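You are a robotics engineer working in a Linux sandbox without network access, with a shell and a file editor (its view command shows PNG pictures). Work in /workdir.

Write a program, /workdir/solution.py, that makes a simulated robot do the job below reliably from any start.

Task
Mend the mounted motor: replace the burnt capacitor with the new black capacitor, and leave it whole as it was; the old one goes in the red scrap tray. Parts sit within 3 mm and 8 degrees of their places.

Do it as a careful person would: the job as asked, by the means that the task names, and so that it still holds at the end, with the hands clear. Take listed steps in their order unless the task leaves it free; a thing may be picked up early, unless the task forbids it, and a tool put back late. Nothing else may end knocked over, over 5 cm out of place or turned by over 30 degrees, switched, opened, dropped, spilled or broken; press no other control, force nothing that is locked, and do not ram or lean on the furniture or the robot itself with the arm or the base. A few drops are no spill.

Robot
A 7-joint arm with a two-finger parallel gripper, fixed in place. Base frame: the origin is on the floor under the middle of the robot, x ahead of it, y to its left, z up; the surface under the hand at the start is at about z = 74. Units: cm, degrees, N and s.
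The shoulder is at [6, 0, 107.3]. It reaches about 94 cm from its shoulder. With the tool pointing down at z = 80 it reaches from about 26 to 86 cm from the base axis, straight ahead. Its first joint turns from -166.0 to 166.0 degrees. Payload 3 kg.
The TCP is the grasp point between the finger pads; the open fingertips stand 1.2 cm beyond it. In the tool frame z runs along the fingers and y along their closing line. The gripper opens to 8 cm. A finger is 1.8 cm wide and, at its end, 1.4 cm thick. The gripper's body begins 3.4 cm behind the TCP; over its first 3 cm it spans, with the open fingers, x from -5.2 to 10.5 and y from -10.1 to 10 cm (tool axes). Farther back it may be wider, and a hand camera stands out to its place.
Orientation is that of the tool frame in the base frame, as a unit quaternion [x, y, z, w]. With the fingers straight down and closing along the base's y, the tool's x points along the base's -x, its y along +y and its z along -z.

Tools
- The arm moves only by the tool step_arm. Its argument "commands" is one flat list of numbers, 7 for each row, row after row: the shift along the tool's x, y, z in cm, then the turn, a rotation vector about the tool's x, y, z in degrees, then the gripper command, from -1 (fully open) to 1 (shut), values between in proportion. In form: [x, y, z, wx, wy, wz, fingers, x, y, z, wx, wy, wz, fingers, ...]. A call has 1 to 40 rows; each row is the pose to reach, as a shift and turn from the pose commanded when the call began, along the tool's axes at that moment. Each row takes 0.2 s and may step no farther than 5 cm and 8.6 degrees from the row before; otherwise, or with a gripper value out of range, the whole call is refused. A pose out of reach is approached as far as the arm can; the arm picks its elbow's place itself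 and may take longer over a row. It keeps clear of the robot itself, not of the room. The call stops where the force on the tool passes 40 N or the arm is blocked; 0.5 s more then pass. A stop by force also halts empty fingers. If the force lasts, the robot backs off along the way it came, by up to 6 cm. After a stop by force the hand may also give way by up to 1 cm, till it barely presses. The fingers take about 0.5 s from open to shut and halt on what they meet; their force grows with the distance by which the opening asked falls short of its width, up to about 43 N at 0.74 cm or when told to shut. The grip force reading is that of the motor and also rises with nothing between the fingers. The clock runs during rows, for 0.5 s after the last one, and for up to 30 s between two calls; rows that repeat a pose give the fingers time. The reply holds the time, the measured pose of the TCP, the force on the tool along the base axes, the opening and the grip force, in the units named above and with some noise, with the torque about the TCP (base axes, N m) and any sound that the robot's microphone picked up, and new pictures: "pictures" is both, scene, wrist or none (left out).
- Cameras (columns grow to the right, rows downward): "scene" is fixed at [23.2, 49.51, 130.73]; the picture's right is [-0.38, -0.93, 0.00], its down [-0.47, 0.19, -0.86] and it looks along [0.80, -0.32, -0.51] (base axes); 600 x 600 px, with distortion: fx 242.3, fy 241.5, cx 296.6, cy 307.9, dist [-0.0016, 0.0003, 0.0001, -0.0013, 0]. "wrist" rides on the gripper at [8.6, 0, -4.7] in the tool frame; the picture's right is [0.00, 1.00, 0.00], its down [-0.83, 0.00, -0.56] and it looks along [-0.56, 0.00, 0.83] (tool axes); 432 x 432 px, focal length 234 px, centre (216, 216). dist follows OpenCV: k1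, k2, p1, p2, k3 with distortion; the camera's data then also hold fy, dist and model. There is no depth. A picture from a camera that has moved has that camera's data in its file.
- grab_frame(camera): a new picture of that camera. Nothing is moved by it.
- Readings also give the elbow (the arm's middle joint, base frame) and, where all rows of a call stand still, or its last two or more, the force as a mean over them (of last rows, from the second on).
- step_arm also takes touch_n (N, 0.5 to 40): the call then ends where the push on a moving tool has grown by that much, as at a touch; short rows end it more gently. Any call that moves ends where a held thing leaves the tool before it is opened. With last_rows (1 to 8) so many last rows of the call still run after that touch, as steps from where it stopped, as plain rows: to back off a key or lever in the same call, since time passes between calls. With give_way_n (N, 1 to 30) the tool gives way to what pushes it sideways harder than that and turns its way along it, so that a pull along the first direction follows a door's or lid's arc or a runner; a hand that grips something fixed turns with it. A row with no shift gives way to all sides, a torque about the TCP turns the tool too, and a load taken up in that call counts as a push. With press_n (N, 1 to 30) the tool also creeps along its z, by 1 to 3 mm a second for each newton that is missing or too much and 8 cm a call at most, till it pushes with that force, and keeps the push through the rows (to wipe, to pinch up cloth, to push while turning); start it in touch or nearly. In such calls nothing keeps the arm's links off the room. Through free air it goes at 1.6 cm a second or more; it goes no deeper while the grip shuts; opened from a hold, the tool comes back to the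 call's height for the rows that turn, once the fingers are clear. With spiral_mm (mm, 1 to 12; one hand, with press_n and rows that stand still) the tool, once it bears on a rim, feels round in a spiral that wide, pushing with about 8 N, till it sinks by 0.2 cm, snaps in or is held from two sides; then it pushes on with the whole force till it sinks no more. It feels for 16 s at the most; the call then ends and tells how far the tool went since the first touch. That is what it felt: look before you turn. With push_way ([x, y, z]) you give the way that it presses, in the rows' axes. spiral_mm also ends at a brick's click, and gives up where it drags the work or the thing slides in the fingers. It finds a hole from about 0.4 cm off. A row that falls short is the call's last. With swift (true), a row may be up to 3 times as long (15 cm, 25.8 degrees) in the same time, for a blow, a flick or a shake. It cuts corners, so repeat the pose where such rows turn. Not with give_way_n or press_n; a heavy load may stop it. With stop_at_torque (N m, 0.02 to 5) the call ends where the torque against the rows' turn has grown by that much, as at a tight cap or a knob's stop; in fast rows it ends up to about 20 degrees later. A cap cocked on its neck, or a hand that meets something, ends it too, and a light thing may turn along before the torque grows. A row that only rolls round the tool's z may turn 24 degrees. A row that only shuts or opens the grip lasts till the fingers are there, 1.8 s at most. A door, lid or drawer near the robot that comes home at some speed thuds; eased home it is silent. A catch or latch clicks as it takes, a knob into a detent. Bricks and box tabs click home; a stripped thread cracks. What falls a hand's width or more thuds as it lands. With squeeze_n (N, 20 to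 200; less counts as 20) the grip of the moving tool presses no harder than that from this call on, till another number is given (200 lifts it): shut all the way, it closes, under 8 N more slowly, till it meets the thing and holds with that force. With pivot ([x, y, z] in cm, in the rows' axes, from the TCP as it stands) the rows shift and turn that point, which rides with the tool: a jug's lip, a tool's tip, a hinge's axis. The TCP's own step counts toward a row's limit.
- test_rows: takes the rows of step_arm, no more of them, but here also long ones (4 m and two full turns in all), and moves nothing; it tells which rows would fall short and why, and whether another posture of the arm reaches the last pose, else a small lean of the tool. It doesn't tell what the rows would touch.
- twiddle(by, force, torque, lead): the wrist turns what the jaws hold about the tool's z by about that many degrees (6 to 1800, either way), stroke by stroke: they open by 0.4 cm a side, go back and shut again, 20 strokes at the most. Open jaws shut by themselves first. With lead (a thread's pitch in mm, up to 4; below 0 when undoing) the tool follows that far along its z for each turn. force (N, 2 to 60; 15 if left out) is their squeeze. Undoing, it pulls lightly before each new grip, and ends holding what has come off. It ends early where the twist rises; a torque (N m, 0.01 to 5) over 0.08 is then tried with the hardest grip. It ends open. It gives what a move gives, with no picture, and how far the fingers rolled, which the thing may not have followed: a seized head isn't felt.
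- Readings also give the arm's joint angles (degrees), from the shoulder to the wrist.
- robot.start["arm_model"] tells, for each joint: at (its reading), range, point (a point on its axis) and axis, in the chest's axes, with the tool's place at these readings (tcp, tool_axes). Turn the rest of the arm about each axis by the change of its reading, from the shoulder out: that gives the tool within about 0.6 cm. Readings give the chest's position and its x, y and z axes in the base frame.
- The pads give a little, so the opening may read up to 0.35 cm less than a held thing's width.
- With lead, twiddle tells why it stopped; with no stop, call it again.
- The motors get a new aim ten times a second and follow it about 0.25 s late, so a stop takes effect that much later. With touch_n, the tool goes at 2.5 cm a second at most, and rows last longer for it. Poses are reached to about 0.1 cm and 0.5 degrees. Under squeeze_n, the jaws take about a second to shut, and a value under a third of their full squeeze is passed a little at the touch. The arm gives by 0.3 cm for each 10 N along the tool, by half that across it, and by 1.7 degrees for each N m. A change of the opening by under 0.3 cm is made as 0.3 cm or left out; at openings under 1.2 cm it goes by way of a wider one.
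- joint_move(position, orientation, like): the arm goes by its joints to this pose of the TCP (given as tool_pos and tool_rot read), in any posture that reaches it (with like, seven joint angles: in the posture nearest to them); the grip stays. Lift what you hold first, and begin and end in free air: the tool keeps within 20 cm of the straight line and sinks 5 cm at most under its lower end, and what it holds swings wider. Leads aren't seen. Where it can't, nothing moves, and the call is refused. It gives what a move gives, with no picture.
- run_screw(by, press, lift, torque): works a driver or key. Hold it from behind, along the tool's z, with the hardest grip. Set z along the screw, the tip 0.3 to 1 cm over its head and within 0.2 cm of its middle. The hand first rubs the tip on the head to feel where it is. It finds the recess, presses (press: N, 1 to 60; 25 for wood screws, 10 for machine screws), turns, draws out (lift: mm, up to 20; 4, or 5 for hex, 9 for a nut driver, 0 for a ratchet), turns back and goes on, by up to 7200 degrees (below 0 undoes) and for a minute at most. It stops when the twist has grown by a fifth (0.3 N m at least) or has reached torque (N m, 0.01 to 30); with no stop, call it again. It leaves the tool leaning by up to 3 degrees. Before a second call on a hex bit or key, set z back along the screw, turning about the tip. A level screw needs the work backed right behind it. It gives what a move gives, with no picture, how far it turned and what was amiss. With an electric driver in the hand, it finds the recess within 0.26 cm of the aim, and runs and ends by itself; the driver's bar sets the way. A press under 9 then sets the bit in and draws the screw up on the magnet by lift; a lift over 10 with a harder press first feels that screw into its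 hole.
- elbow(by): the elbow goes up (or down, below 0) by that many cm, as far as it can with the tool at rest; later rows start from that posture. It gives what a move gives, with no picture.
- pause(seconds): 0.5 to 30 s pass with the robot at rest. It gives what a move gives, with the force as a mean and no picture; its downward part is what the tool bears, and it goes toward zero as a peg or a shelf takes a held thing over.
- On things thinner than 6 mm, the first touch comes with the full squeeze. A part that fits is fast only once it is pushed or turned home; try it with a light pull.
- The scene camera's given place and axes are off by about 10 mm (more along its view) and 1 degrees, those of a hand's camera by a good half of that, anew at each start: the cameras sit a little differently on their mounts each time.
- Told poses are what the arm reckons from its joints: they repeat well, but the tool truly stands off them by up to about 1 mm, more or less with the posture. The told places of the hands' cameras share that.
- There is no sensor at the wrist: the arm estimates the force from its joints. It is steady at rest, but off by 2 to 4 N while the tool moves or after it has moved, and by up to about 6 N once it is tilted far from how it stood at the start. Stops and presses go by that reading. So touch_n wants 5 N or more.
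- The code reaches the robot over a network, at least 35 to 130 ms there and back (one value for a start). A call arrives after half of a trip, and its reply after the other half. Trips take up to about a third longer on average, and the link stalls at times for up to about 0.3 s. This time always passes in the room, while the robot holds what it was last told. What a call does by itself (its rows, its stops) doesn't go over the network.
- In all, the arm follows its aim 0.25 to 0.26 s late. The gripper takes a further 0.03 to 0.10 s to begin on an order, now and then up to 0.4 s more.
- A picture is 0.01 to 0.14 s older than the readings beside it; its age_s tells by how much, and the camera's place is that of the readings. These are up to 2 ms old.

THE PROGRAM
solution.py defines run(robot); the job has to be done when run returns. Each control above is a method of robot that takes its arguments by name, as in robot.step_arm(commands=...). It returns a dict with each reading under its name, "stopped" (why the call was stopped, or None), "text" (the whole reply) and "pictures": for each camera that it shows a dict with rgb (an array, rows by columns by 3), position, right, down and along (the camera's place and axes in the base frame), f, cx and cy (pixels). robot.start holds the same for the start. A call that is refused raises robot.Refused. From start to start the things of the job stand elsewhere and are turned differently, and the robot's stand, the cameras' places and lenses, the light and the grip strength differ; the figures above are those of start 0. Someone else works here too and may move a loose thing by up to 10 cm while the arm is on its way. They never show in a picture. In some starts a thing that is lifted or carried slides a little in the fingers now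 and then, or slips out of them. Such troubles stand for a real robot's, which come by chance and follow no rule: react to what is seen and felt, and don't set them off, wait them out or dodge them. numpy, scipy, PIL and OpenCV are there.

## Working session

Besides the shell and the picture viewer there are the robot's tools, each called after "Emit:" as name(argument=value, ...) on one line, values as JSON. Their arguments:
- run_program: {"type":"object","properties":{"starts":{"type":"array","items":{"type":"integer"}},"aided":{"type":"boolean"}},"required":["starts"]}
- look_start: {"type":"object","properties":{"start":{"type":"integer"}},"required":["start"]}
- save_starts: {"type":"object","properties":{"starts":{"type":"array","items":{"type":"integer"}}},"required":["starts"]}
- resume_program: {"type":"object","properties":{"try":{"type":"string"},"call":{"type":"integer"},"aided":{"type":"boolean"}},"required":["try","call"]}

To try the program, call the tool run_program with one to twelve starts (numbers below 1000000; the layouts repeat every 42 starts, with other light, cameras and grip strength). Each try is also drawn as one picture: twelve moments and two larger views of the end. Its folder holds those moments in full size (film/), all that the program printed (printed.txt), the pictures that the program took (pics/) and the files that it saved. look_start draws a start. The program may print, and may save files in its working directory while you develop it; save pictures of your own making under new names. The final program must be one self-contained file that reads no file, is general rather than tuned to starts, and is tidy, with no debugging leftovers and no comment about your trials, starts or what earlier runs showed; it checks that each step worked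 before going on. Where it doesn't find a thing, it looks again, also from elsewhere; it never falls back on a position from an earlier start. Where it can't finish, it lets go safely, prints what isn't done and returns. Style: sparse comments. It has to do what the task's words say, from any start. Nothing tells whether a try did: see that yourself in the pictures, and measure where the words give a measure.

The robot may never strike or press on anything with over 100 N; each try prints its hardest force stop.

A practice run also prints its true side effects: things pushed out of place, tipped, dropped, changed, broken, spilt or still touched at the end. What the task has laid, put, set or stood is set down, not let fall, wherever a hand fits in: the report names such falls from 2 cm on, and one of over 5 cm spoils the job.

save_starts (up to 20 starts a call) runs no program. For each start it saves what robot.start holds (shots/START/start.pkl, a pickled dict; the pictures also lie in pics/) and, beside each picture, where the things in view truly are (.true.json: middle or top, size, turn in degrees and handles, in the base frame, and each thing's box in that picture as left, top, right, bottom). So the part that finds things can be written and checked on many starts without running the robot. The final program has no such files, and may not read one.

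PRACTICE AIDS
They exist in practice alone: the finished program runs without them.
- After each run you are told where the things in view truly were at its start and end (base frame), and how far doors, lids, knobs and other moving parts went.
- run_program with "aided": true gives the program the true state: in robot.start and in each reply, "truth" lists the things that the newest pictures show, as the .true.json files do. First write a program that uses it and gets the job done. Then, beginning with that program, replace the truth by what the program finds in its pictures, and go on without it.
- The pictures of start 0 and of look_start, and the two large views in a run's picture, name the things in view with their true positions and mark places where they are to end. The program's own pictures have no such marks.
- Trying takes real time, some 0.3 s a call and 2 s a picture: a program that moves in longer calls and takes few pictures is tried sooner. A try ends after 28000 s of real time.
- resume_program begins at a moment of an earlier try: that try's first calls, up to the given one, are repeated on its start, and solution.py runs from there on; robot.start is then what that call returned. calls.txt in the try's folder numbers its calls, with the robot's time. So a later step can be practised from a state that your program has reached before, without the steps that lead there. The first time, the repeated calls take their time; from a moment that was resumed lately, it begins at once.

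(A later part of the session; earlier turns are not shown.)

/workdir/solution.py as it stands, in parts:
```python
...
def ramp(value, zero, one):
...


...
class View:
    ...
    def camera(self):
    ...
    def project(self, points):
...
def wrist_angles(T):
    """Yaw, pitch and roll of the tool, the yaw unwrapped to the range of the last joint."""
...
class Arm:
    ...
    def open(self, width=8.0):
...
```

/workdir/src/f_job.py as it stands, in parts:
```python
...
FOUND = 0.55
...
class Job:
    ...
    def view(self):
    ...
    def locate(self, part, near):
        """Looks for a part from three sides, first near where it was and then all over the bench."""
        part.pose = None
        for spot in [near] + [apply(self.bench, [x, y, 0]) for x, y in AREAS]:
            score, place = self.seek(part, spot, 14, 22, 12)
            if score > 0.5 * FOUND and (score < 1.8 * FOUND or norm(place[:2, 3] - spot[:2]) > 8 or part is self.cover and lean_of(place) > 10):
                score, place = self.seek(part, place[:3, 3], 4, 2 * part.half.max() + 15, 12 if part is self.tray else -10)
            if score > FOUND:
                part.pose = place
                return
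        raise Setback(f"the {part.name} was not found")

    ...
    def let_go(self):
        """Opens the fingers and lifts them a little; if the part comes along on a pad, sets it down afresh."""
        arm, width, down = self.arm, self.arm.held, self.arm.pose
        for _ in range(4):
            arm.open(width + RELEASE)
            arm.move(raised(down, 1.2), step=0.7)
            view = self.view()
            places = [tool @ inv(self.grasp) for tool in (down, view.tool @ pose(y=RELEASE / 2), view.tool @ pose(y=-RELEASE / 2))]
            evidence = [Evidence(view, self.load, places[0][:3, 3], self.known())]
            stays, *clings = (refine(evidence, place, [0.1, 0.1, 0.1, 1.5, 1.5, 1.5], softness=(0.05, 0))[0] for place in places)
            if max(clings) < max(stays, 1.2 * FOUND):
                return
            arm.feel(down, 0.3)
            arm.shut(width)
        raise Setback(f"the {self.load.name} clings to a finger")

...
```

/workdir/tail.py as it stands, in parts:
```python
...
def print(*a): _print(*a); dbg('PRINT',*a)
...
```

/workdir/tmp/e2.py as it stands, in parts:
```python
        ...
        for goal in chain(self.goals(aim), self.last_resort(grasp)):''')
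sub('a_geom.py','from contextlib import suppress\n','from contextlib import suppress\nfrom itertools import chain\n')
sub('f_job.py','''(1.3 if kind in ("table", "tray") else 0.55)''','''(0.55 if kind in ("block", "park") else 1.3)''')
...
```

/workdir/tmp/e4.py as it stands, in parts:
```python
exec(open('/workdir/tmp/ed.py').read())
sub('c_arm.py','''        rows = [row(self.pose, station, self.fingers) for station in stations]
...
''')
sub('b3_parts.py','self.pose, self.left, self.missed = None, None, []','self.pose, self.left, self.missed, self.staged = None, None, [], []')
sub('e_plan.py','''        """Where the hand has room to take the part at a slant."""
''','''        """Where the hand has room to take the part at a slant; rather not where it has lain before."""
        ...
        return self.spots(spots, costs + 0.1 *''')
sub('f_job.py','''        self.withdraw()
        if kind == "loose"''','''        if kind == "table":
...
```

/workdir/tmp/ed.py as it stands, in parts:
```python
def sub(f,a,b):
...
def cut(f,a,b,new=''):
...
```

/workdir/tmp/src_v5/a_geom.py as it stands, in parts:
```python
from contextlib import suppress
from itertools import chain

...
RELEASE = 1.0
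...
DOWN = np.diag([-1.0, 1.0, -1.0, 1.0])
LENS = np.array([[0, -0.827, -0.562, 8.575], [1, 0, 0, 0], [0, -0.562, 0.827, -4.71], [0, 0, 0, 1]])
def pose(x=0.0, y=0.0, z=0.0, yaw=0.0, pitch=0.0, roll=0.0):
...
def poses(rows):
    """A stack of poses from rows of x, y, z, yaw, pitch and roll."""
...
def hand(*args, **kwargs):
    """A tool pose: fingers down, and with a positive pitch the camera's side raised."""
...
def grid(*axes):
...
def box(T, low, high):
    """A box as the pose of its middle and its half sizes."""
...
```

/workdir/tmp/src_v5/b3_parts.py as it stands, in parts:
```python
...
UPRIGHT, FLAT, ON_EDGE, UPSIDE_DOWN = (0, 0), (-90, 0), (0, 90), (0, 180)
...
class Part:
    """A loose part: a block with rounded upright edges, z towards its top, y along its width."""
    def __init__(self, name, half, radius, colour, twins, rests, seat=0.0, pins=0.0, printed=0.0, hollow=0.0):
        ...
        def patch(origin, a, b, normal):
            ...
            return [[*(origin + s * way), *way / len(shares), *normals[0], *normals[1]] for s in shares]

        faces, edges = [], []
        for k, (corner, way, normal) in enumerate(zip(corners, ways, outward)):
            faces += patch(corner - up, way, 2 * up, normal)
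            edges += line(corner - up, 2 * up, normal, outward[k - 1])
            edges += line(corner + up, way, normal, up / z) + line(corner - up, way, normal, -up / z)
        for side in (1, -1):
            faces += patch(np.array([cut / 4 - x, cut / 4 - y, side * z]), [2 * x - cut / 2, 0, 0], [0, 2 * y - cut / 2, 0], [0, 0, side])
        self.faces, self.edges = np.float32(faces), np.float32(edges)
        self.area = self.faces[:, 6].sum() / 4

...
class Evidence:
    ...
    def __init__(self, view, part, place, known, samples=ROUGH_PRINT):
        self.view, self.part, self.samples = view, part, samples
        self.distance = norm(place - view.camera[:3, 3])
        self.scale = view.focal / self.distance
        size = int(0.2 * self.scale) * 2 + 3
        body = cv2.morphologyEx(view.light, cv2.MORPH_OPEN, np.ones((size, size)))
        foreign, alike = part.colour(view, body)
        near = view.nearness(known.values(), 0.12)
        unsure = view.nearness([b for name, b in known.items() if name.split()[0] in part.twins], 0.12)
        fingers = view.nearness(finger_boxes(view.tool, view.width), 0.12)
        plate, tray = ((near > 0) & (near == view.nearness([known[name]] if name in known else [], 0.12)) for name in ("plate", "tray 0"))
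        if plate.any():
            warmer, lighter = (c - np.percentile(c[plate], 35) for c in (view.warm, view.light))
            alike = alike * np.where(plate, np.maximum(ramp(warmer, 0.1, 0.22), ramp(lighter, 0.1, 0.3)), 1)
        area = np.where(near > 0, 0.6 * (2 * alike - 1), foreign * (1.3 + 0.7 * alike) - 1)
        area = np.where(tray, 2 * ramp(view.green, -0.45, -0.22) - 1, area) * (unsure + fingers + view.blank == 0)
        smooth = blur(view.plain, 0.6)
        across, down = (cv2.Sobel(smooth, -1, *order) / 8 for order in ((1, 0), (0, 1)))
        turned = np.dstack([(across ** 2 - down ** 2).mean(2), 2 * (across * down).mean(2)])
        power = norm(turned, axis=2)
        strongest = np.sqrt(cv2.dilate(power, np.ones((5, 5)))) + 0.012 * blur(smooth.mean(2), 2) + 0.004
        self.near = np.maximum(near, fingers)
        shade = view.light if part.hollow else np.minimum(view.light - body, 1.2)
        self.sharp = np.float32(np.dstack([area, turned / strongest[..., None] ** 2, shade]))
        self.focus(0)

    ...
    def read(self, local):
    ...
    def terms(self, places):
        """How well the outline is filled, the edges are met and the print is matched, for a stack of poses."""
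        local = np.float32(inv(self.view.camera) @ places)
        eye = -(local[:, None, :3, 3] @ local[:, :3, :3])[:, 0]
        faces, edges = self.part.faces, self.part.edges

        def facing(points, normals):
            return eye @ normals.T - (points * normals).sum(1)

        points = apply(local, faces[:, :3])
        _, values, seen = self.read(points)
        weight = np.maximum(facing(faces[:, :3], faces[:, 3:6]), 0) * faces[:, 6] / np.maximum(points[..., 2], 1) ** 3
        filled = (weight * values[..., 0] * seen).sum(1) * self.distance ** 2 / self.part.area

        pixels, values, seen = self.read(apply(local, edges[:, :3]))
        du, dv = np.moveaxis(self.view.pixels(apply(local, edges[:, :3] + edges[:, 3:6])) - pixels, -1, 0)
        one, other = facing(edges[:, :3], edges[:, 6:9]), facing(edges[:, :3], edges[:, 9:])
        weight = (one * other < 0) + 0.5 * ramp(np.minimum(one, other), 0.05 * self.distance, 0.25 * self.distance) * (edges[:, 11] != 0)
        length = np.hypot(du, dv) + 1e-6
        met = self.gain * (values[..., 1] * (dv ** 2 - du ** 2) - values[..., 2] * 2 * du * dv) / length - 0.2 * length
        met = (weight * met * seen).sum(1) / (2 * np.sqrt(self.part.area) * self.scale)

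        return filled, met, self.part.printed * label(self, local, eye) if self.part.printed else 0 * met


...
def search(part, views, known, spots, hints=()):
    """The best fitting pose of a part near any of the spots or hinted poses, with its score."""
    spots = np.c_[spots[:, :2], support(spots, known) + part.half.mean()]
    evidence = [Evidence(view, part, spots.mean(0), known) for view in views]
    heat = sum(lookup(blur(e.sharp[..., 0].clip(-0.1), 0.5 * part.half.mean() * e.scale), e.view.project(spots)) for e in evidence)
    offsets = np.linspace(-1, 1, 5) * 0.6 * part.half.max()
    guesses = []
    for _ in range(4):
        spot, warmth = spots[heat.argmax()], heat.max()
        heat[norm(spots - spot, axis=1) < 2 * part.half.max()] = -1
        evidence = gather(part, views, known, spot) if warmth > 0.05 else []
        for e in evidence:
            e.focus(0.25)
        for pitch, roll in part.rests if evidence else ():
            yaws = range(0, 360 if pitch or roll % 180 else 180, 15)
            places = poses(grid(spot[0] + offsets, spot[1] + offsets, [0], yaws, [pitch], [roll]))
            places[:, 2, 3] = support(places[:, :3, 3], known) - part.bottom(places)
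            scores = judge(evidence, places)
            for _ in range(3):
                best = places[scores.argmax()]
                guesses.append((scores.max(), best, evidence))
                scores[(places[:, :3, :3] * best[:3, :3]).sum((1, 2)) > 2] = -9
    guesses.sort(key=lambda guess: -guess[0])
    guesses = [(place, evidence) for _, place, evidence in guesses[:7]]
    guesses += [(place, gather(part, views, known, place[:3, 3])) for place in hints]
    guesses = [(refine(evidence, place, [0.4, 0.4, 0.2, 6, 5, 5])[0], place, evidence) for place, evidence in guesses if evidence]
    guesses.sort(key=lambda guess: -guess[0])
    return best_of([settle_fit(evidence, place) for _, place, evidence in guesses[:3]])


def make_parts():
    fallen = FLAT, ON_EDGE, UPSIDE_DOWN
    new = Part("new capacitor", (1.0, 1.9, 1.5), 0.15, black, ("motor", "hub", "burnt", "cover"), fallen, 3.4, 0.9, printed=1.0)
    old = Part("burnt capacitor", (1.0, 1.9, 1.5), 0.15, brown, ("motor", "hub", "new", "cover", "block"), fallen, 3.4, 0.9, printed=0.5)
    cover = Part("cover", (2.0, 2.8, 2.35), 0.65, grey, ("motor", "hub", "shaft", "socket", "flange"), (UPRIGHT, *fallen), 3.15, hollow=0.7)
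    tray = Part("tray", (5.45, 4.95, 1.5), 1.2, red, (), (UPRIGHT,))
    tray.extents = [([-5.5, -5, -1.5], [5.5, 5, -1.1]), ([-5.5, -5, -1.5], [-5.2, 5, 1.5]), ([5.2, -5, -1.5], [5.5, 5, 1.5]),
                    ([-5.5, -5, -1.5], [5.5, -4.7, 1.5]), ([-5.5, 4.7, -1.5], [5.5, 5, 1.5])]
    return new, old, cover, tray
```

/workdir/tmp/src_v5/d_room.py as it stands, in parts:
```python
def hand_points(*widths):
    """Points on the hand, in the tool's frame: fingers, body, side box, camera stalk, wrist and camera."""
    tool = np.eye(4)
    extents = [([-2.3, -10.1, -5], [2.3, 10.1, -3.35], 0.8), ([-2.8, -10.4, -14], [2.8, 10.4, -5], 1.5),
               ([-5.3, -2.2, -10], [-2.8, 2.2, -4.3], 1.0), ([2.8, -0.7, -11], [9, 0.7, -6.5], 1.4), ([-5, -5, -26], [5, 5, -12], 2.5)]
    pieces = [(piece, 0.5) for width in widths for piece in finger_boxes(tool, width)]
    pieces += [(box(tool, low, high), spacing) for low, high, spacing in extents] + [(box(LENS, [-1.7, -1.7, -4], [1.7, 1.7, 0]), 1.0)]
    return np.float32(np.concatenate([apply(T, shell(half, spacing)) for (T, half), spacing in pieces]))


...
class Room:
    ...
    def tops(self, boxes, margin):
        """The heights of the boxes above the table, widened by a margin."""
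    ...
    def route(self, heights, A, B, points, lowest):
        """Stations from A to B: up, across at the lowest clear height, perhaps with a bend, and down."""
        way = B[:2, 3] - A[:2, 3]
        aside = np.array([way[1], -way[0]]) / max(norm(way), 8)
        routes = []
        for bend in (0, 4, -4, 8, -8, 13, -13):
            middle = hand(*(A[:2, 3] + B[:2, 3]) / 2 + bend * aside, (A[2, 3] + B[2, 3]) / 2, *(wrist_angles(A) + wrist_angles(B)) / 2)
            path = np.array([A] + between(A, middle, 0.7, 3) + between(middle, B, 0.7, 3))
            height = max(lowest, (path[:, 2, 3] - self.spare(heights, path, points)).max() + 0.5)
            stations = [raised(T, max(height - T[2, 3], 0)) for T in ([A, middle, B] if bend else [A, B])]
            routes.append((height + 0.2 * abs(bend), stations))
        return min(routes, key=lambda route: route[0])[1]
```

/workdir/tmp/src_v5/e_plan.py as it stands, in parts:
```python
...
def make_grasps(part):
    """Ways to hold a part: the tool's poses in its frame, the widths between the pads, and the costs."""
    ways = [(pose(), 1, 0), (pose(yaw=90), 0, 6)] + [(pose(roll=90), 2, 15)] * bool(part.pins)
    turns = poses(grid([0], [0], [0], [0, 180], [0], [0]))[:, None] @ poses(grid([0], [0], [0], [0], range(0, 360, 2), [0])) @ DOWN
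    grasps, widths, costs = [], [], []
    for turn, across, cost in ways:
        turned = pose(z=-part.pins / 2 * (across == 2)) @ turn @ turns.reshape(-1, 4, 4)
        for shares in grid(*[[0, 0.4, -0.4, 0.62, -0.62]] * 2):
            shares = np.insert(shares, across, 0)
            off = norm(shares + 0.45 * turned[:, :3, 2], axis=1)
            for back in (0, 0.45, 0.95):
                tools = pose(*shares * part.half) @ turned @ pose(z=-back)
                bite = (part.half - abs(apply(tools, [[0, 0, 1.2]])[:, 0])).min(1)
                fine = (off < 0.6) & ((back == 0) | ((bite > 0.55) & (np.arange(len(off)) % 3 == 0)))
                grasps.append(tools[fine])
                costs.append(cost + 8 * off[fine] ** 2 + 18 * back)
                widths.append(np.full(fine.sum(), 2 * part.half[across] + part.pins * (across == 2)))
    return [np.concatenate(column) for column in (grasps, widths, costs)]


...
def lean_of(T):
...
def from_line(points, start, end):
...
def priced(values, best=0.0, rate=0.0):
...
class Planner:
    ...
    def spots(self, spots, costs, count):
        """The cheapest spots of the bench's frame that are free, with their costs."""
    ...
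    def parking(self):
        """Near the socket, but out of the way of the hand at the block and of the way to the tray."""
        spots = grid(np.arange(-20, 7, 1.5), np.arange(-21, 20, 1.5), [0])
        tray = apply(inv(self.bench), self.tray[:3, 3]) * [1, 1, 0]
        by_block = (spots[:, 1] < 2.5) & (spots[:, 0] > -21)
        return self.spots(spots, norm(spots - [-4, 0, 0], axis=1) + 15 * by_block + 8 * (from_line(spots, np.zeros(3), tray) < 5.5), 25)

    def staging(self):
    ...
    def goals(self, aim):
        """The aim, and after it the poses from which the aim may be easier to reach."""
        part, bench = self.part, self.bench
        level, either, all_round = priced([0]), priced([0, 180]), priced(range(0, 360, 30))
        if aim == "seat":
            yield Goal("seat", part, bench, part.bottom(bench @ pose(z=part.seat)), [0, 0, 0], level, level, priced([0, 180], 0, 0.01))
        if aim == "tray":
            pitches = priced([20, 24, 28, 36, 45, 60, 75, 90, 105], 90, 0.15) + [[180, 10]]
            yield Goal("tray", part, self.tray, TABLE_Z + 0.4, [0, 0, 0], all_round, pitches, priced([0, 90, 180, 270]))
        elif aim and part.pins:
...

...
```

```bash
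cd /workdir && python - <<'P'
exec(open('tmp/ed.py').read())
sub('a_geom.py','from contextlib import suppress\n','''"""Replaces a mounted motor's burnt capacitor, guided by the wrist camera.

The new capacitor is first stood on its pins in the block, so that it can be taken from above. Then the cover
comes off, the burnt capacitor goes in the tray, and the new one and the cover are pressed till they snap home.
"""
from contextlib import suppress
''')
sub('b3_parts.py','''            faces += patch(np.array([cut / 4 - x, cut / 4 - y, side * z]), [2 * x - cut / 2, 0, 0], [0, 2 * y - cut / 2, 0], [0, 0, side])
''','''            origin = np.array([cut / 4 - x, cut / 4 - y, side * z])
            faces += patch(origin, [2 * x - cut / 2, 0, 0], [0, 2 * y - cut / 2, 0], [0, 0, side])
''')
sub('b3_parts.py','''if name in known else [], 0.12)) for name in ("plate", "tray 0"))''','''if name in known else [], 0.12))
                       for name in ("plate", "tray 0"))''')
sub('b3_parts.py','''        weight = (one * other < 0) + 0.5 * ramp(np.minimum(one, other), 0.05 * self.distance, 0.25 * self.distance) * (edges[:, 11] != 0)
''','''        creases = ramp(np.minimum(one, other), 0.05 * self.distance, 0.25 * self.distance) * (edges[:, 11] != 0)
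        weight = (one * other < 0) + 0.5 * creases
''')
sub('b3_parts.py','''e.view.project(spots)) for e in evidence)''','''e.view.project(spots))
               for e in evidence)''')
cut('b3_parts.py','''    new = Part("new capacitor"''','''    tray = Part(''','''    new = Part("new capacitor", (1.0, 1.9, 1.5), 0.15, black, ("motor", "hub", "burnt", "cover"), fallen,
               seat=3.4, pins=0.9, printed=1.0)
    old = Part("burnt capacitor", (1.0, 1.9, 1.5), 0.15, brown, ("motor", "hub", "new", "cover", "block"), fallen,
               seat=3.4, pins=0.9, printed=0.5)
    cover = Part("cover", (2.0, 2.8, 2.35), 0.65, grey, ("motor", "hub", "shaft", "socket", "flange"), (UPRIGHT, *fallen),
                 seat=3.15, hollow=0.7)
''')
sub('d_room.py','''([2.8, -0.7, -11], [9, 0.7, -6.5], 1.4), ([-5, -5, -26], [5, 5, -12], 2.5)]''','''([2.8, -0.7, -11], [9, 0.7, -6.5], 1.4),
               ([-5, -5, -26], [5, 5, -12], 2.5)]''')
sub('d_room.py','''for low, high, spacing in extents] + [(box(LENS''','''for low, high, spacing in extents]
    pieces += [(box(LENS''')
sub('d_room.py','''            middle = hand(*(A[:2, 3] + B[:2, 3]) / 2 + bend * aside, (A[2, 3] + B[2, 3]) / 2, *(wrist_angles(A) + wrist_angles(B)) / 2)
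''','''            middle = hand(*(A[:3, 3] + B[:3, 3]) / 2 + [*bend * aside, 0], *(wrist_angles(A) + wrist_angles(B)) / 2)
''')
sub('e_plan.py','''    turns = poses(grid([0], [0], [0], [0, 180], [0], [0]))[:, None] @ poses(grid([0], [0], [0], [0], range(0, 360, 2), [0])) @ DOWN
''','''    turns = np.array([hand(yaw=yaw, pitch=pitch) for yaw in (0, 180) for pitch in range(0, 360, 2)])
''')
sub('e_plan.py','turn @ turns.reshape(-1, 4, 4)','turn @ turns')
sub('e_plan.py','''        return self.spots(spots, norm(spots - [-4, 0, 0], axis=1) + 15 * by_block + 8 * (from_line(spots, np.zeros(3), tray) < 5.5), 25)
''','''        in_way = from_line(spots, np.zeros(3), tray) < 5.5
        return self.spots(spots, norm(spots - [-4, 0, 0], axis=1) + 15 * by_block + 8 * in_way, 25)
''')
sub('e_plan.py','''[0, 0, 0], level, level, priced([0, 180], 0, 0.01))''','''[0, 0, 0], level, level,
                       priced([0, 180], 0, 0.01))''')
sub('f_job.py','''            if score > 0.5 * FOUND and (score < 1.8 * FOUND or norm(place[:2, 3] - spot[:2]) > 8 or part is self.cover and lean_of(place) > 10):
''','''            if score > 0.5 * FOUND and (score < 1.8 * FOUND or norm(place[:2, 3] - spot[:2]) > 8
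                                        or part is self.cover and lean_of(place) > 10):
''')
sub('f_job.py','''            places = [tool @ inv(self.grasp) for tool in (down, view.tool @ pose(y=RELEASE / 2), view.tool @ pose(y=-RELEASE / 2))]
''','''            tools = down, view.tool @ pose(y=RELEASE / 2), view.tool @ pose(y=-RELEASE / 2)
            places = [tool @ inv(self.grasp) for tool in tools]
''')
P
./build.sh final; awk 'length>130' solution.py | wc -l
python - <<'P'
import glob,numpy as np
def load(d):
    g={}
    for f in sorted(glob.glob(d+'/*.py')): exec(open(f).read(),g)
    return g
a,b=load('/workdir/tmp/src_v5'),load('/workdir/src')
for p,q in zip(a['make_parts'](),b['make_parts']()):
    assert all(np.allclose(getattr(p,k),getattr(q,k)) for k in ('faces','edges','points','seat','pins','printed','hollow'))
    if p.name!='tray':
        for x,y in zip(a['make_grasps'](p),b['make_grasps'](q)): assert x.shape==y.shape and np.allclose(x,y),p.name
assert np.allclose(a['hand_points'](5,6),b['hand_points'](5,6))
A,B=a['hand'](50,10,80,10,5),a['hand'](60,-10,84,40,-20); out=[]
for g in (a,b):
    r=g['Room'](g['pose'](55,0,74)); H=r.tops([g['box'](g['pose'](55,0,74),[-1,-1,0],[1,1,12])],0.5)
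    out.append(np.array(r.route(H,A,B,g['hand_points'](4),77)))
assert np.allclose(*out); print('same',out[0].shape)
P
```

```text
1430 lines
0
same (3, 4, 4)
```

Emit:
run_program(starts=[169,170,171])

```text
start 169: the program ran to its end; ended at 308 s after 201 calls; force stops 0; side effects: none; picture: runs/063_start169/film.png
truly, at the start (base frame, cm): new black capacitor middle [70.0, 9.3, 75.0], turned 58.0 degrees; grey capacitor cover middle [60.7, 29.0, 77.2], turned -90.0 degrees; scrap tray top [47.6, 38.1, 74.4], turned -69.0 degrees; green plug middle [54.3, 5.1, 74.6], turned 90.0 degrees; brown plug middle [54.3, 0.9, 74.6], turned 90.0 degrees; yellow plug middle [54.3, -3.3, 74.6], turned 90.0 degrees; blue plug middle [54.3, -7.5, 74.6], turned 90.0 degrees; green lead middle [66.2, 5.1, 74.3]; brown lead middle [66.2, 0.9, 74.3]; yellow lead middle [66.2, -3.4, 74.3]
truly, at the end (base frame, cm): grey capacitor cover middle [60.7, 29.0, 77.2], turned -90.0 degrees; burnt capacitor middle [46.5, 38.3, 75.4], turned -101.0 degrees; scrap tray top [47.6, 38.2, 74.4], turned -69.0 degrees; red scrap tray middle [47.6, 38.2, 75.5], turned -69.0 degrees; leaflet middle [86.1, 38.2, 87.3], turned -87.0 degrees; green plug middle [54.3, 5.1, 74.6], turned 90.0 degrees; green lead middle [66.2, 5.1, 74.3]; brown lead middle [66.2, 0.9, 74.3]; green plug middle [78.1, 5.1, 74.6], turned 90.0 degrees; brown plug middle [78.1, 0.9, 74.6], turned 90.0 degrees; yellow plug middle [78.1, -3.3, 74.6], turned 90.0 degrees
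Trying again: the cover is not where it was.
The motor is mended and the burnt capacitor is in the tray.

start 170: the program ran to its end; ended at 383 s after 271 calls; force stops 0; side effects: none; picture: runs/063_start170/film.png
truly, at the start (base frame, cm): new black capacitor middle [46.6, 30.9, 75.0], turned 157.0 degrees; grey capacitor cover middle [60.7, 34.0, 77.2], turned -90.0 degrees; scrap tray top [58.8, 49.7, 74.4], turned -87.0 degrees
truly, at the end (base frame, cm): grey capacitor cover middle [60.7, 34.0, 77.2], turned -90.0 degrees; burnt capacitor middle [57.6, 56.0, 75.4], turned 130.0 degrees; scrap tray top [58.0, 56.2, 74.4], turned -81.0 degrees; leaflet middle [85.6, 45.4, 87.3], turned -82.0 degrees; red scrap tray middle [58.0, 56.2, 75.5], turned -81.0 degrees; green plug middle [54.3, 10.1, 74.6], turned 90.0 degrees; green lead middle [66.2, 10.1, 74.3]; brown plug middle [54.3, 5.9, 74.6], turned 90.0 degrees; brown lead middle [66.2, 5.9, 74.3]; green plug middle [78.1, 10.1, 74.6], turned 90.0 degrees; yellow plug middle [54.3, 1.7, 74.6], turned 90.0 degrees; brown plug middle [78.1, 5.9, 74.6], turned 90.0 degrees; yellow lead middle [66.2, 1.6, 74.3]; yellow plug middle [78.1, 1.7, 74.6], turned 90.0 degrees; blue plug middle [54.3, -2.5, 74.6], turned 90.0 degrees; blue lead middle [66.2, -2.6, 74.3]
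Trying again: the tray is not where it was.
Trying again: the part slipped out of the fingers.
The motor is mended and the burnt capacitor is in the tray.

start 171: the program ran to its end; ended at 298 s after 209 calls; force stops 0; side effects: none; picture: runs/063_start171/film.png
truly, at the start (base frame, cm): new black capacitor middle [49.8, 36.3, 75.0], turned 166.0 degrees; grey capacitor cover middle [60.7, 39.0, 77.2], turned -90.0 degrees; scrap tray top [61.5, 51.6, 74.4], turned -67.0 degrees; yellow plug middle [54.3, 6.7, 74.6], turned 90.0 degrees; brown plug middle [54.3, 10.9, 74.6], turned 90.0 degrees; blue plug middle [54.3, 2.5, 74.6], turned 90.0 degrees; green plug middle [54.3, 15.1, 74.6], turned 90.0 degrees
truly, at the end (base frame, cm): grey capacitor cover middle [60.7, 39.0, 77.2], turned -90.0 degrees; burnt capacitor middle [59.9, 52.0, 75.4], turned -107.0 degrees; scrap tray top [61.5, 51.6, 74.4], turned -67.0 degrees; red scrap tray middle [61.5, 51.6, 75.5], turned -67.0 degrees; leaflet middle [86.5, 40.3, 87.3], turned -71.0 degrees; green plug middle [54.3, 15.1, 74.6], turned 90.0 degrees; green lead middle [66.2, 15.1, 74.3]; brown plug middle [54.3, 10.9, 74.6], turned 90.0 degrees; brown lead middle [66.2, 10.9, 74.3]; green plug middle [78.1, 15.1, 74.6], turned 90.0 degrees; yellow plug middle [54.3, 6.7, 74.6], turned 90.0 degrees; brown plug middle [78.1, 10.9, 74.6], turned 90.0 degrees; yellow lead middle [66.2, 6.6, 74.3]; yellow plug middle [78.1, 6.7, 74.6], turned 90.0 degrees; blue plug middle [54.3, 2.5, 74.6], turned 90.0 degrees; blue lead middle [66.2, 2.4, 74.3]
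The motor is mended and the burnt capacitor is in the tray.
```

Emit:
run_program(starts=[32,33,34,35,36,37,38,39,40,41])

```text
start 32: the program ran to its end; ended at 541 s after 366 calls; force stops 0; side effects: none; picture: runs/064_start32/film.png
truly, at the start (base frame, cm): new black capacitor middle [74.8, 14.2, 75.0], turned 42.0 degrees; grey capacitor cover middle [65.7, 34.0, 77.2], turned -90.0 degrees; scrap tray top [70.1, 47.1, 74.4], turned -76.0 degrees; blue plug middle [59.3, -2.5, 74.6], turned 90.0 degrees; yellow plug middle [59.3, 1.7, 74.6], turned 90.0 degrees; brown plug middle [59.3, 5.9, 74.6], turned 90.0 degrees; green plug middle [59.3, 10.1, 74.6], turned 90.0 degrees
truly, at the end (base frame, cm): grey capacitor cover middle [65.7, 34.0, 77.2], turned -90.0 degrees; burnt capacitor middle [68.4, 46.6, 75.4], turned -82.0 degrees; scrap tray top [70.2, 47.1, 74.4], turned -76.0 degrees; red scrap tray middle [70.2, 47.1, 75.5], turned -76.0 degrees; leaflet middle [91.8, 42.9, 87.3], turned -97.0 degrees; green lead middle [71.2, 10.1, 74.3]; green plug middle [59.3, 10.1, 74.6], turned 90.0 degrees; brown lead middle [71.2, 5.9, 74.3]; brown plug middle [59.3, 5.9, 74.6], turned 90.0 degrees; green plug middle [83.1, 10.1, 74.6], turned 90.0 degrees; brown plug middle [83.1, 5.9, 74.6], turned 90.0 degrees; yellow plug middle [59.3, 1.7, 74.6], turned 90.0 degrees; yellow lead middle [71.2, 1.6, 74.3]; yellow plug middle [83.1, 1.7, 74.6], turned 90.0 degrees; blue plug middle [59.3, -2.5, 74.6], turned 90.0 degrees; blue lead middle [71.2, -2.6, 74.3]
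Trying again: the part slipped out of the fingers.
Trying again: the cover met something on its way down.
Trying again: the cover met something on its way down.
Trying again: the part slipped out of the fingers.
The motor is mended and the burnt capacitor is in the tray.

start 33: the program ran to its end; ended at 294 s after 204 calls; force stops 0; side effects: none; picture: runs/064_start33/film.png
truly, at the start (base frame, cm): new black capacitor middle [73.3, 18.4, 75.0], turned 155.0 degrees; grey capacitor cover middle [65.7, 29.0, 77.2], turned -90.0 degrees; scrap tray top [65.4, 42.7, 74.4], turned -72.0 degrees; green plug middle [59.3, 5.1, 74.6], turned 90.0 degrees; brown plug middle [59.3, 0.9, 74.6], turned 90.0 degrees; yellow plug middle [59.3, -3.3, 74.6], turned 90.0 degrees; blue plug middle [59.3, -7.5, 74.6], turned 90.0 degrees
truly, at the end (base frame, cm): grey capacitor cover middle [65.7, 29.0, 77.2], turned -90.0 degrees; burnt capacitor middle [64.3, 42.8, 75.4], turned -103.0 degrees; scrap tray top [65.5, 42.7, 74.4], turned -72.0 degrees; red scrap tray middle [65.5, 42.7, 75.5], turned -72.0 degrees; leaflet middle [92.4, 39.0, 87.3], turned -77.0 degrees; green plug middle [59.3, 5.1, 74.6], turned 90.0 degrees; green lead middle [71.2, 5.1, 74.3]; brown plug middle [59.3, 0.9, 74.6], turned 90.0 degrees; brown lead middle [71.2, 0.9, 74.3]; green plug middle [83.1, 5.1, 74.6], turned 90.0 degrees; yellow plug middle [59.3, -3.3, 74.6], turned 90.0 degrees; brown plug middle [83.1, 0.9, 74.6], turned 90.0 degrees; yellow lead middle [71.2, -3.4, 74.3]; yellow plug middle [83.1, -3.3, 74.6], turned 90.0 degrees; blue plug middle [59.3, -7.5, 74.6], turned 90.0 degrees; blue lead middle [71.2, -7.6, 74.3]
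The motor is mended and the burnt capacitor is in the tray.

start 34: the program ran to its end; ended at 400 s after 284 calls; force stops 0; side effects: none; picture: runs/064_start34/film.png
truly, at the start (base frame, cm): new black capacitor middle [55.4, 32.7, 75.0], turned 106.0 degrees; grey capacitor cover middle [65.7, 34.0, 77.2], turned -90.0 degrees; scrap tray top [66.3, 52.4, 74.4], turned -112.0 degrees; green plug middle [59.3, 10.1, 74.6], turned 90.0 degrees; brown plug middle [59.3, 5.9, 74.6], turned 90.0 degrees; yellow plug middle [59.3, 1.7, 74.6], turned 90.0 degrees; blue plug middle [59.3, -2.5, 74.6], turned 90.0 degrees
truly, at the end (base frame, cm): grey capacitor cover middle [65.7, 34.0, 77.2], turned -90.0 degrees; burnt capacitor middle [68.5, 51.7, 75.4], turned -34.0 degrees; scrap tray top [66.4, 52.3, 74.4], turned -112.0 degrees; red scrap tray middle [66.4, 52.3, 75.5], turned -112.0 degrees; green lead middle [71.2, 10.1, 74.3]; leaflet middle [94.6, 43.9, 87.3], turned -85.0 degrees; brown lead middle [71.2, 5.9, 74.3]; green plug middle [83.1, 10.1, 74.6], turned 90.0 degrees; brown plug middle [83.1, 5.9, 74.6], turned 90.0 degrees; yellow lead middle [71.2, 1.6, 74.3]; yellow plug middle [83.1, 1.7, 74.6], turned 90.0 degrees; blue lead middle [71.2, -2.6, 74.3]
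Trying again: the part slipped out of the fingers.
Trying again: the part slipped out of the fingers.
Trying again: the part slipped out of the fingers.
The motor is mended and the burnt capacitor is in the tray.

start 35: the program ran to its end; ended at 283 s after 202 calls; force stops 0; side effects: none; picture: runs/064_start35/film.png
truly, at the start (base frame, cm): new black capacitor middle [47.5, 30.3, 75.0], turned -64.0 degrees; grey capacitor cover middle [60.7, 39.0, 77.2], turned -90.0 degrees; scrap tray top [51.8, 50.3, 74.4], turned 158.0 degrees; red scrap tray middle [51.8, 50.3, 75.5], turned 158.0 degrees; green plug middle [54.3, 15.1, 74.6], turned 90.0 degrees; brown plug middle [54.3, 10.9, 74.6], turned 90.0 degrees
truly, at the end (base frame, cm): grey capacitor cover middle [60.7, 39.0, 77.2], turned -90.0 degrees; burnt capacitor middle [50.6, 50.6, 75.4], turned -87.0 degrees; scrap tray top [51.8, 50.4, 74.4], turned 158.0 degrees; red scrap tray middle [51.8, 50.4, 75.5], turned 158.0 degrees; leaflet middle [85.4, 52.3, 87.3], turned -97.0 degrees; green plug middle [54.3, 15.1, 74.6], turned 90.0 degrees; green lead middle [66.2, 15.1, 74.3]; brown plug middle [54.3, 10.9, 74.6], turned 90.0 degrees; brown lead middle [66.2, 10.9, 74.3]; green plug middle [78.1, 15.1, 74.6], turned 90.0 degrees; yellow plug middle [54.3, 6.7, 74.6], turned 90.0 degrees; brown plug middle [78.1, 10.9, 74.6], turned 90.0 degrees; yellow lead middle [66.2, 6.6, 74.3]; yellow plug middle [78.1, 6.7, 74.6], turned 90.0 degrees; blue plug middle [54.3, 2.5, 74.6], turned 90.0 degrees; blue lead middle [66.2, 2.4, 74.3]
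The motor is mended and the burnt capacitor is in the tray.

start 36: the program ran to its end; ended at 280 s after 199 calls; force stops 0; side effects: none; picture: runs/064_start36/film.png
truly, at the start (base frame, cm): new black capacitor middle [67.5, 20.5, 75.0], turned -129.0 degrees; grey capacitor cover middle [65.7, 34.0, 77.2], turned -90.0 degrees; scrap tray top [50.2, 44.5, 74.4], turned -22.0 degrees; red scrap tray middle [50.2, 44.5, 75.5], turned -22.0 degrees; green plug middle [59.3, 10.1, 74.6], turned 90.0 degrees
truly, at the end (base frame, cm): grey capacitor cover middle [65.7, 34.0, 77.2], turned -90.0 degrees; burnt capacitor middle [49.4, 44.0, 75.4], turned -51.0 degrees; scrap tray top [50.3, 44.5, 74.4], turned -22.0 degrees; red scrap tray middle [50.3, 44.5, 75.5], turned -22.0 degrees; leaflet middle [91.1, 38.8, 87.3], turned -83.0 degrees; green plug middle [59.3, 10.1, 74.6], turned 90.0 degrees; green lead middle [71.2, 10.1, 74.3]; brown plug middle [59.3, 5.9, 74.6], turned 90.0 degrees; brown lead middle [71.2, 5.9, 74.3]; green plug middle [83.1, 10.1, 74.6], turned 90.0 degrees; yellow plug middle [59.3, 1.7, 74.6], turned 90.0 degrees; brown plug middle [83.1, 5.9, 74.6], turned 90.0 degrees; yellow lead middle [71.2, 1.6, 74.3]; yellow plug middle [83.1, 1.7, 74.6], turned 90.0 degrees; blue plug middle [59.3, -2.5, 74.6], turned 90.0 degrees; blue lead middle [71.2, -2.6, 74.3]
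The motor is mended and the burnt capacitor is in the tray.

start 37: the program ran to its end; ended at 310 s after 218 calls; force stops 0; side effects: none; picture: runs/064_start37/film.png
truly, at the start (base frame, cm): new black capacitor middle [45.8, 21.8, 75.0], turned -144.0 degrees; grey capacitor cover middle [60.7, 34.0, 77.2], turned -90.0 degrees; scrap tray top [64.3, 47.3, 74.4], turned -104.0 degrees
truly, at the end (base frame, cm): grey capacitor cover middle [60.7, 34.0, 77.2], turned -90.0 degrees; burnt capacitor middle [63.7, 47.1, 75.4], turned -75.0 degrees; scrap tray top [64.3, 47.3, 74.4], turned -104.0 degrees; red scrap tray middle [64.3, 47.3, 75.5], turned -104.0 degrees; leaflet middle [86.1, 40.3, 87.3], turned -102.0 degrees; green lead middle [66.2, 10.1, 74.3]; brown plug middle [54.3, 5.9, 74.6], turned 90.0 degrees; brown lead middle [66.2, 5.9, 74.3]; green plug middle [78.1, 10.1, 74.6], turned 90.0 degrees; yellow plug middle [54.3, 1.7, 74.6], turned 90.0 degrees; brown plug middle [78.1, 5.9, 74.6], turned 90.0 degrees; yellow plug middle [78.1, 1.7, 74.6], turned 90.0 degrees; blue plug middle [54.3, -2.5, 74.6], turned 90.0 degrees
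Trying again: the new capacitor is not where it was.
The motor is mended and the burnt capacitor is in the tray.

start 38: the program ran to its end; ended at 295 s after 192 calls; force stops 0; side effects: none; picture: runs/064_start38/film.png
truly, at the start (base frame, cm): new black capacitor middle [48.4, 30.2, 75.0], turned 118.0 degrees; grey capacitor cover middle [60.7, 39.0, 77.2], turned -90.0 degrees; scrap tray top [58.7, 56.3, 74.4], turned -102.0 degrees; yellow plug middle [54.3, 6.7, 74.6], turned 90.0 degrees; brown plug middle [54.3, 10.9, 74.6], turned 90.0 degrees; blue plug middle [54.3, 2.5, 74.6], turned 90.0 degrees; green plug middle [54.3, 15.1, 74.6], turned 90.0 degrees; yellow lead middle [66.2, 6.6, 74.3]; brown lead middle [66.2, 10.9, 74.3]; blue lead middle [66.2, 2.4, 74.3]; green lead middle [66.2, 15.1, 74.3]; yellow plug middle [78.1, 6.7, 74.6], turned 90.0 degrees
truly, at the end (base frame, cm): grey capacitor cover middle [60.7, 39.0, 77.2], turned -90.0 degrees; burnt capacitor middle [57.8, 56.1, 75.4], turned -71.0 degrees; scrap tray top [58.7, 56.4, 74.4], turned -102.0 degrees; red scrap tray middle [58.7, 56.4, 75.5], turned -102.0 degrees; leaflet middle [88.5, 40.8, 87.3], turned -101.0 degrees; green plug middle [54.3, 15.1, 74.6], turned 90.0 degrees; green lead middle [66.2, 15.1, 74.3]; brown plug middle [54.3, 10.9, 74.6], turned 90.0 degrees; brown lead middle [66.2, 10.9, 74.3]; green plug middle [78.1, 15.1, 74.6], turned 90.0 degrees; yellow plug middle [54.3, 6.7, 74.6], turned 90.0 degrees; yellow lead middle [66.2, 6.6, 74.3]; brown plug middle [78.1, 10.9, 74.6], turned 90.0 degrees; yellow plug middle [78.1, 6.7, 74.6], turned 90.0 degrees; blue plug middle [54.3, 2.5, 74.6], turned 90.0 degrees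; blue lead middle [66.2, 2.4, 74.3]
The motor is mended and the burnt capacitor is in the tray.

start 39: the program ran to its end; ended at 357 s after 233 calls; force stops 0; side effects: none; picture: runs/064_start39/film.png
truly, at the start (base frame, cm): new black capacitor middle [46.7, 37.6, 75.0], turned -153.0 degrees; grey capacitor cover middle [60.7, 44.0, 77.2], turned -90.0 degrees; scrap tray top [56.5, 55.8, 74.4], turned -96.0 degrees
truly, at the end (base frame, cm): grey capacitor cover middle [60.7, 44.0, 77.2], turned -90.0 degrees; burnt capacitor middle [56.0, 55.9, 75.4], turned -95.0 degrees; scrap tray top [56.5, 55.8, 74.4], turned -96.0 degrees; red scrap tray middle [56.5, 55.8, 75.5], turned -96.0 degrees; leaflet middle [83.4, 49.4, 87.3], turned -78.0 degrees; green plug middle [54.3, 20.1, 74.6], turned 90.0 degrees; green lead middle [66.2, 20.1, 74.3]; brown plug middle [54.3, 15.9, 74.6], turned 90.0 degrees; brown lead middle [66.2, 15.9, 74.3]; green plug middle [78.1, 20.1, 74.6], turned 90.0 degrees; yellow plug middle [54.3, 11.7, 74.6], turned 90.0 degrees; brown plug middle [78.1, 15.9, 74.6], turned 90.0 degrees; yellow lead middle [66.2, 11.6, 74.3]; yellow plug middle [78.1, 11.7, 74.6], turned 90.0 degrees; blue plug middle [54.3, 7.5, 74.6], turned 90.0 degrees; blue lead middle [66.2, 7.5, 74.3]
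Trying again: the part slipped out of the fingers.
Trying again: the cover is not where it was.
The motor is mended and the burnt capacitor is in the tray.

start 40: the program ran to its end; ended at 289 s after 213 calls; force stops 0; side effects: none; picture: runs/064_start40/film.png
truly, at the start (base frame, cm): new black capacitor middle [55.7, 28.2, 75.0], turned 140.0 degrees; grey capacitor cover middle [65.7, 24.0, 77.2], turned -90.0 degrees; scrap tray top [63.8, 40.4, 74.4], turned -90.0 degrees; red scrap tray middle [63.8, 40.4, 75.5], turned -90.0 degrees; green plug middle [59.3, 0.1, 74.6], turned 90.0 degrees
truly, at the end (base frame, cm): grey capacitor cover middle [65.7, 24.0, 77.2], turned -90.0 degrees; burnt capacitor middle [63.1, 40.4, 75.4], turned -89.0 degrees; scrap tray top [63.9, 40.5, 74.4], turned -90.0 degrees; red scrap tray middle [63.9, 40.5, 75.5], turned -90.0 degrees; leaflet middle [93.4, 28.5, 87.3], turned -97.0 degrees; green plug middle [59.3, 0.1, 74.6], turned 90.0 degrees; green lead middle [71.2, 0.1, 74.3]; brown plug middle [59.3, -4.1, 74.6], turned 90.0 degrees; brown lead middle [71.2, -4.1, 74.3]; green plug middle [83.1, 0.1, 74.6], turned 90.0 degrees; yellow plug middle [59.3, -8.3, 74.6], turned 90.0 degrees; brown plug middle [83.1, -4.1, 74.6], turned 90.0 degrees; yellow lead middle [71.2, -8.4, 74.3]; yellow plug middle [83.1, -8.3, 74.6], turned 90.0 degrees; blue plug middle [59.3, -12.5, 74.6], turned 90.0 degrees; blue lead middle [71.2, -12.5, 74.3]
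The motor is mended and the burnt capacitor is in the tray.

start 41: the program ran to its end; ended at 269 s after 199 calls; force stops 0; side effects: none; picture: runs/064_start41/film.png
truly, at the start (base frame, cm): new black capacitor middle [69.4, 24.0, 75.0], turned 36.0 degrees; grey capacitor cover middle [65.7, 34.0, 77.2], turned -90.0 degrees; scrap tray top [71.9, 50.0, 74.4], turned -88.0 degrees
truly, at the end (base frame, cm): grey capacitor cover middle [65.7, 34.0, 77.2], turned -90.0 degrees; burnt capacitor middle [71.2, 50.2, 75.4], turned -85.0 degrees; scrap tray top [71.9, 50.0, 74.4], turned -88.0 degrees; red scrap tray middle [71.9, 50.0, 75.5], turned -88.0 degrees; leaflet middle [91.7, 47.3, 87.3], turned -80.0 degrees; green lead middle [71.2, 10.1, 74.3]; brown lead middle [71.2, 5.9, 74.3]; green plug middle [83.1, 10.1, 74.6], turned 90.0 degrees; brown plug middle [83.1, 5.9, 74.6], turned 90.0 degrees; blue lead middle [71.2, -2.5, 74.3]
The motor is mended and the burnt capacitor is in the tray.
```

View /workdir/runs/064_start32/film.png

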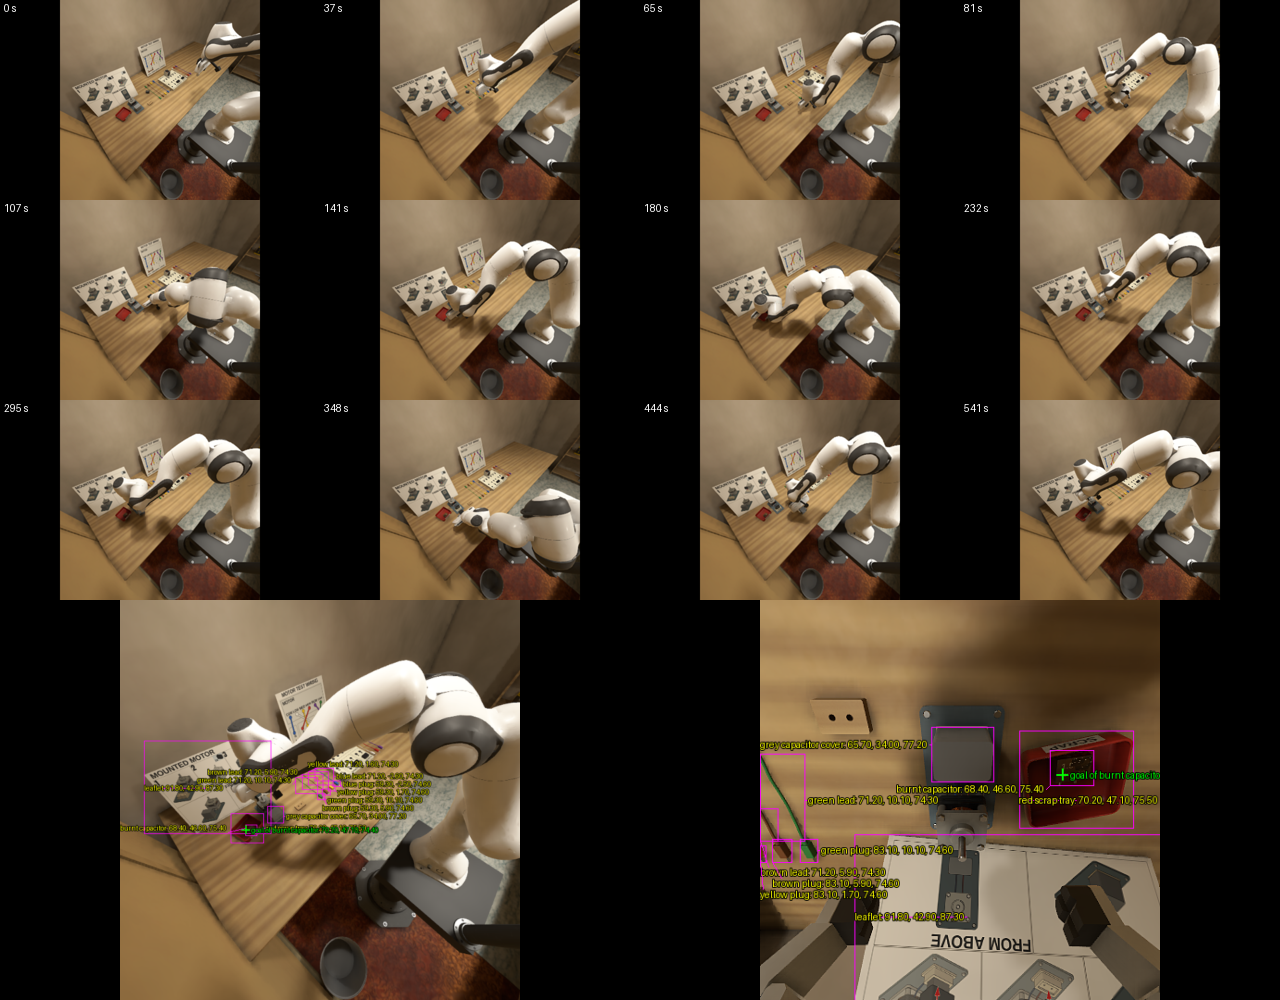

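View /workdir/runs/064_start34/film.png

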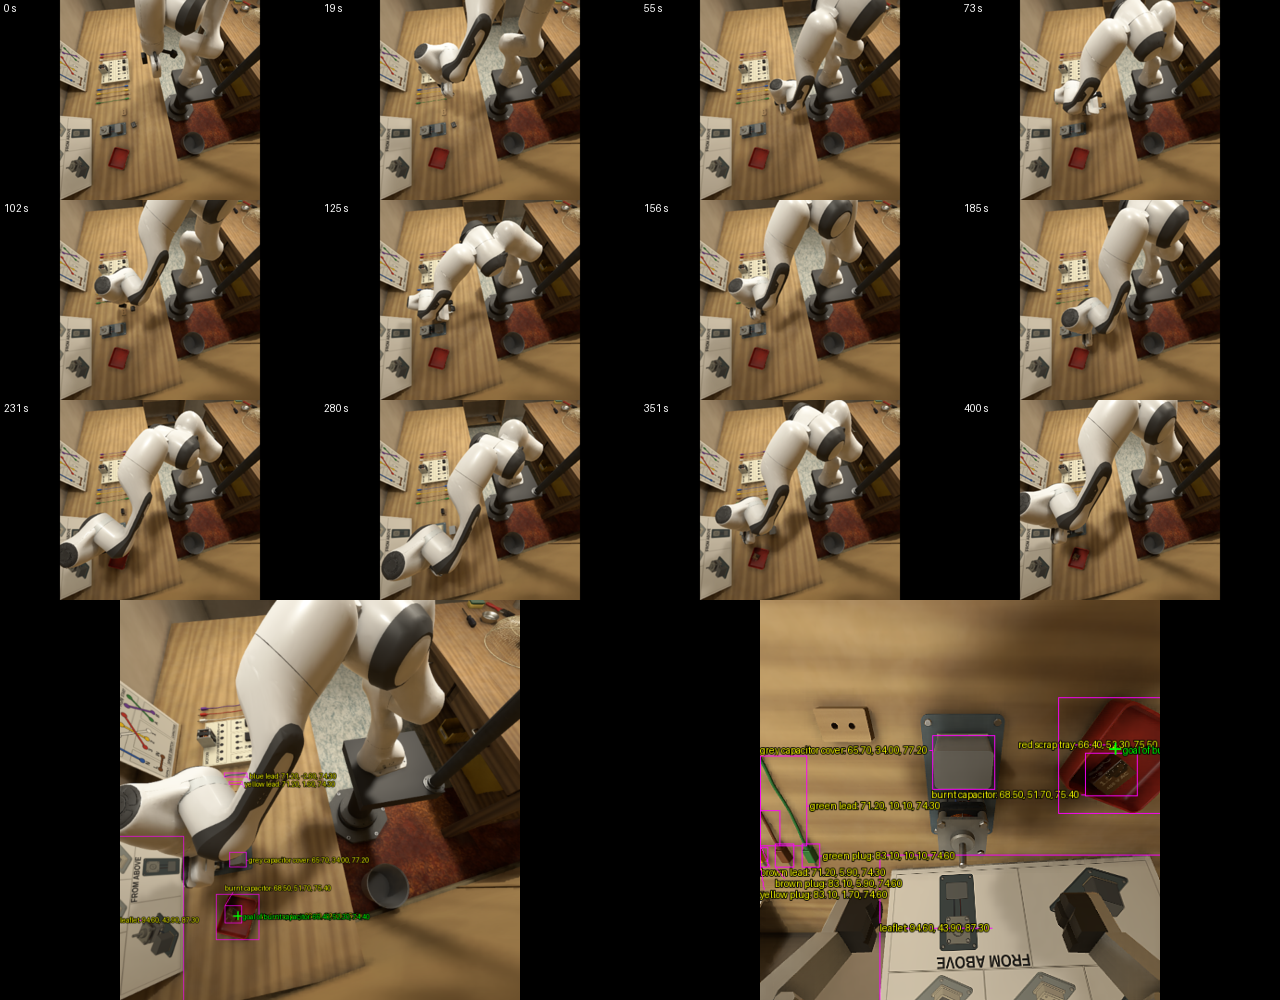

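```bash
cd /workdir; ls runs/064_start34 runs/064_start34/film; ls runs/064_start34/pics | head -6; for s in 32 33 34 35 36 37 38 39 40 41; do echo $s $(ls runs/064_start$s/pics/*.png | wc -l); done; cat runs/064_start34/printed.txt; head -c 600 runs/064_start34/pics/$(ls runs/064_start34/pics | grep json | tail -1)
```

```text
runs/064_start34:
calls.txt
film
film.png
pics
printed.txt
solution.py

runs/064_start34/film:
00_0s.png
01_19s.png
02_55s.png
03_73s.png
04_102s.png
05_125s.png
06_156s.png
07_185s.png
08_231s.png
09_280s.png
10_351s.png
11_400s.png
000_scene.json
000_scene.png
000_wrist.json
000_wrist.png
001_wrist.json
001_wrist.png
32 84
33 48
34 62
35 48
36 49
37 52
38 47
39 55
40 49
41 46
Trying again: the part slipped out of the fingers.
Trying again: the part slipped out of the fingers.
Trying again: the part slipped out of the fingers.
The motor is mended and the burnt capacitor is in the tray.
{"position": [57.2, 33.96, 88.68], "right": [-0.0003, 1.0, 0.0037], "down": [0.8266, -0.0019, 0.5629], "along": [0.5629, 0.0032, -0.8266], "f": 233.9, "cx": 216.0, "cy": 216.0, "age_s": 0.037}
```

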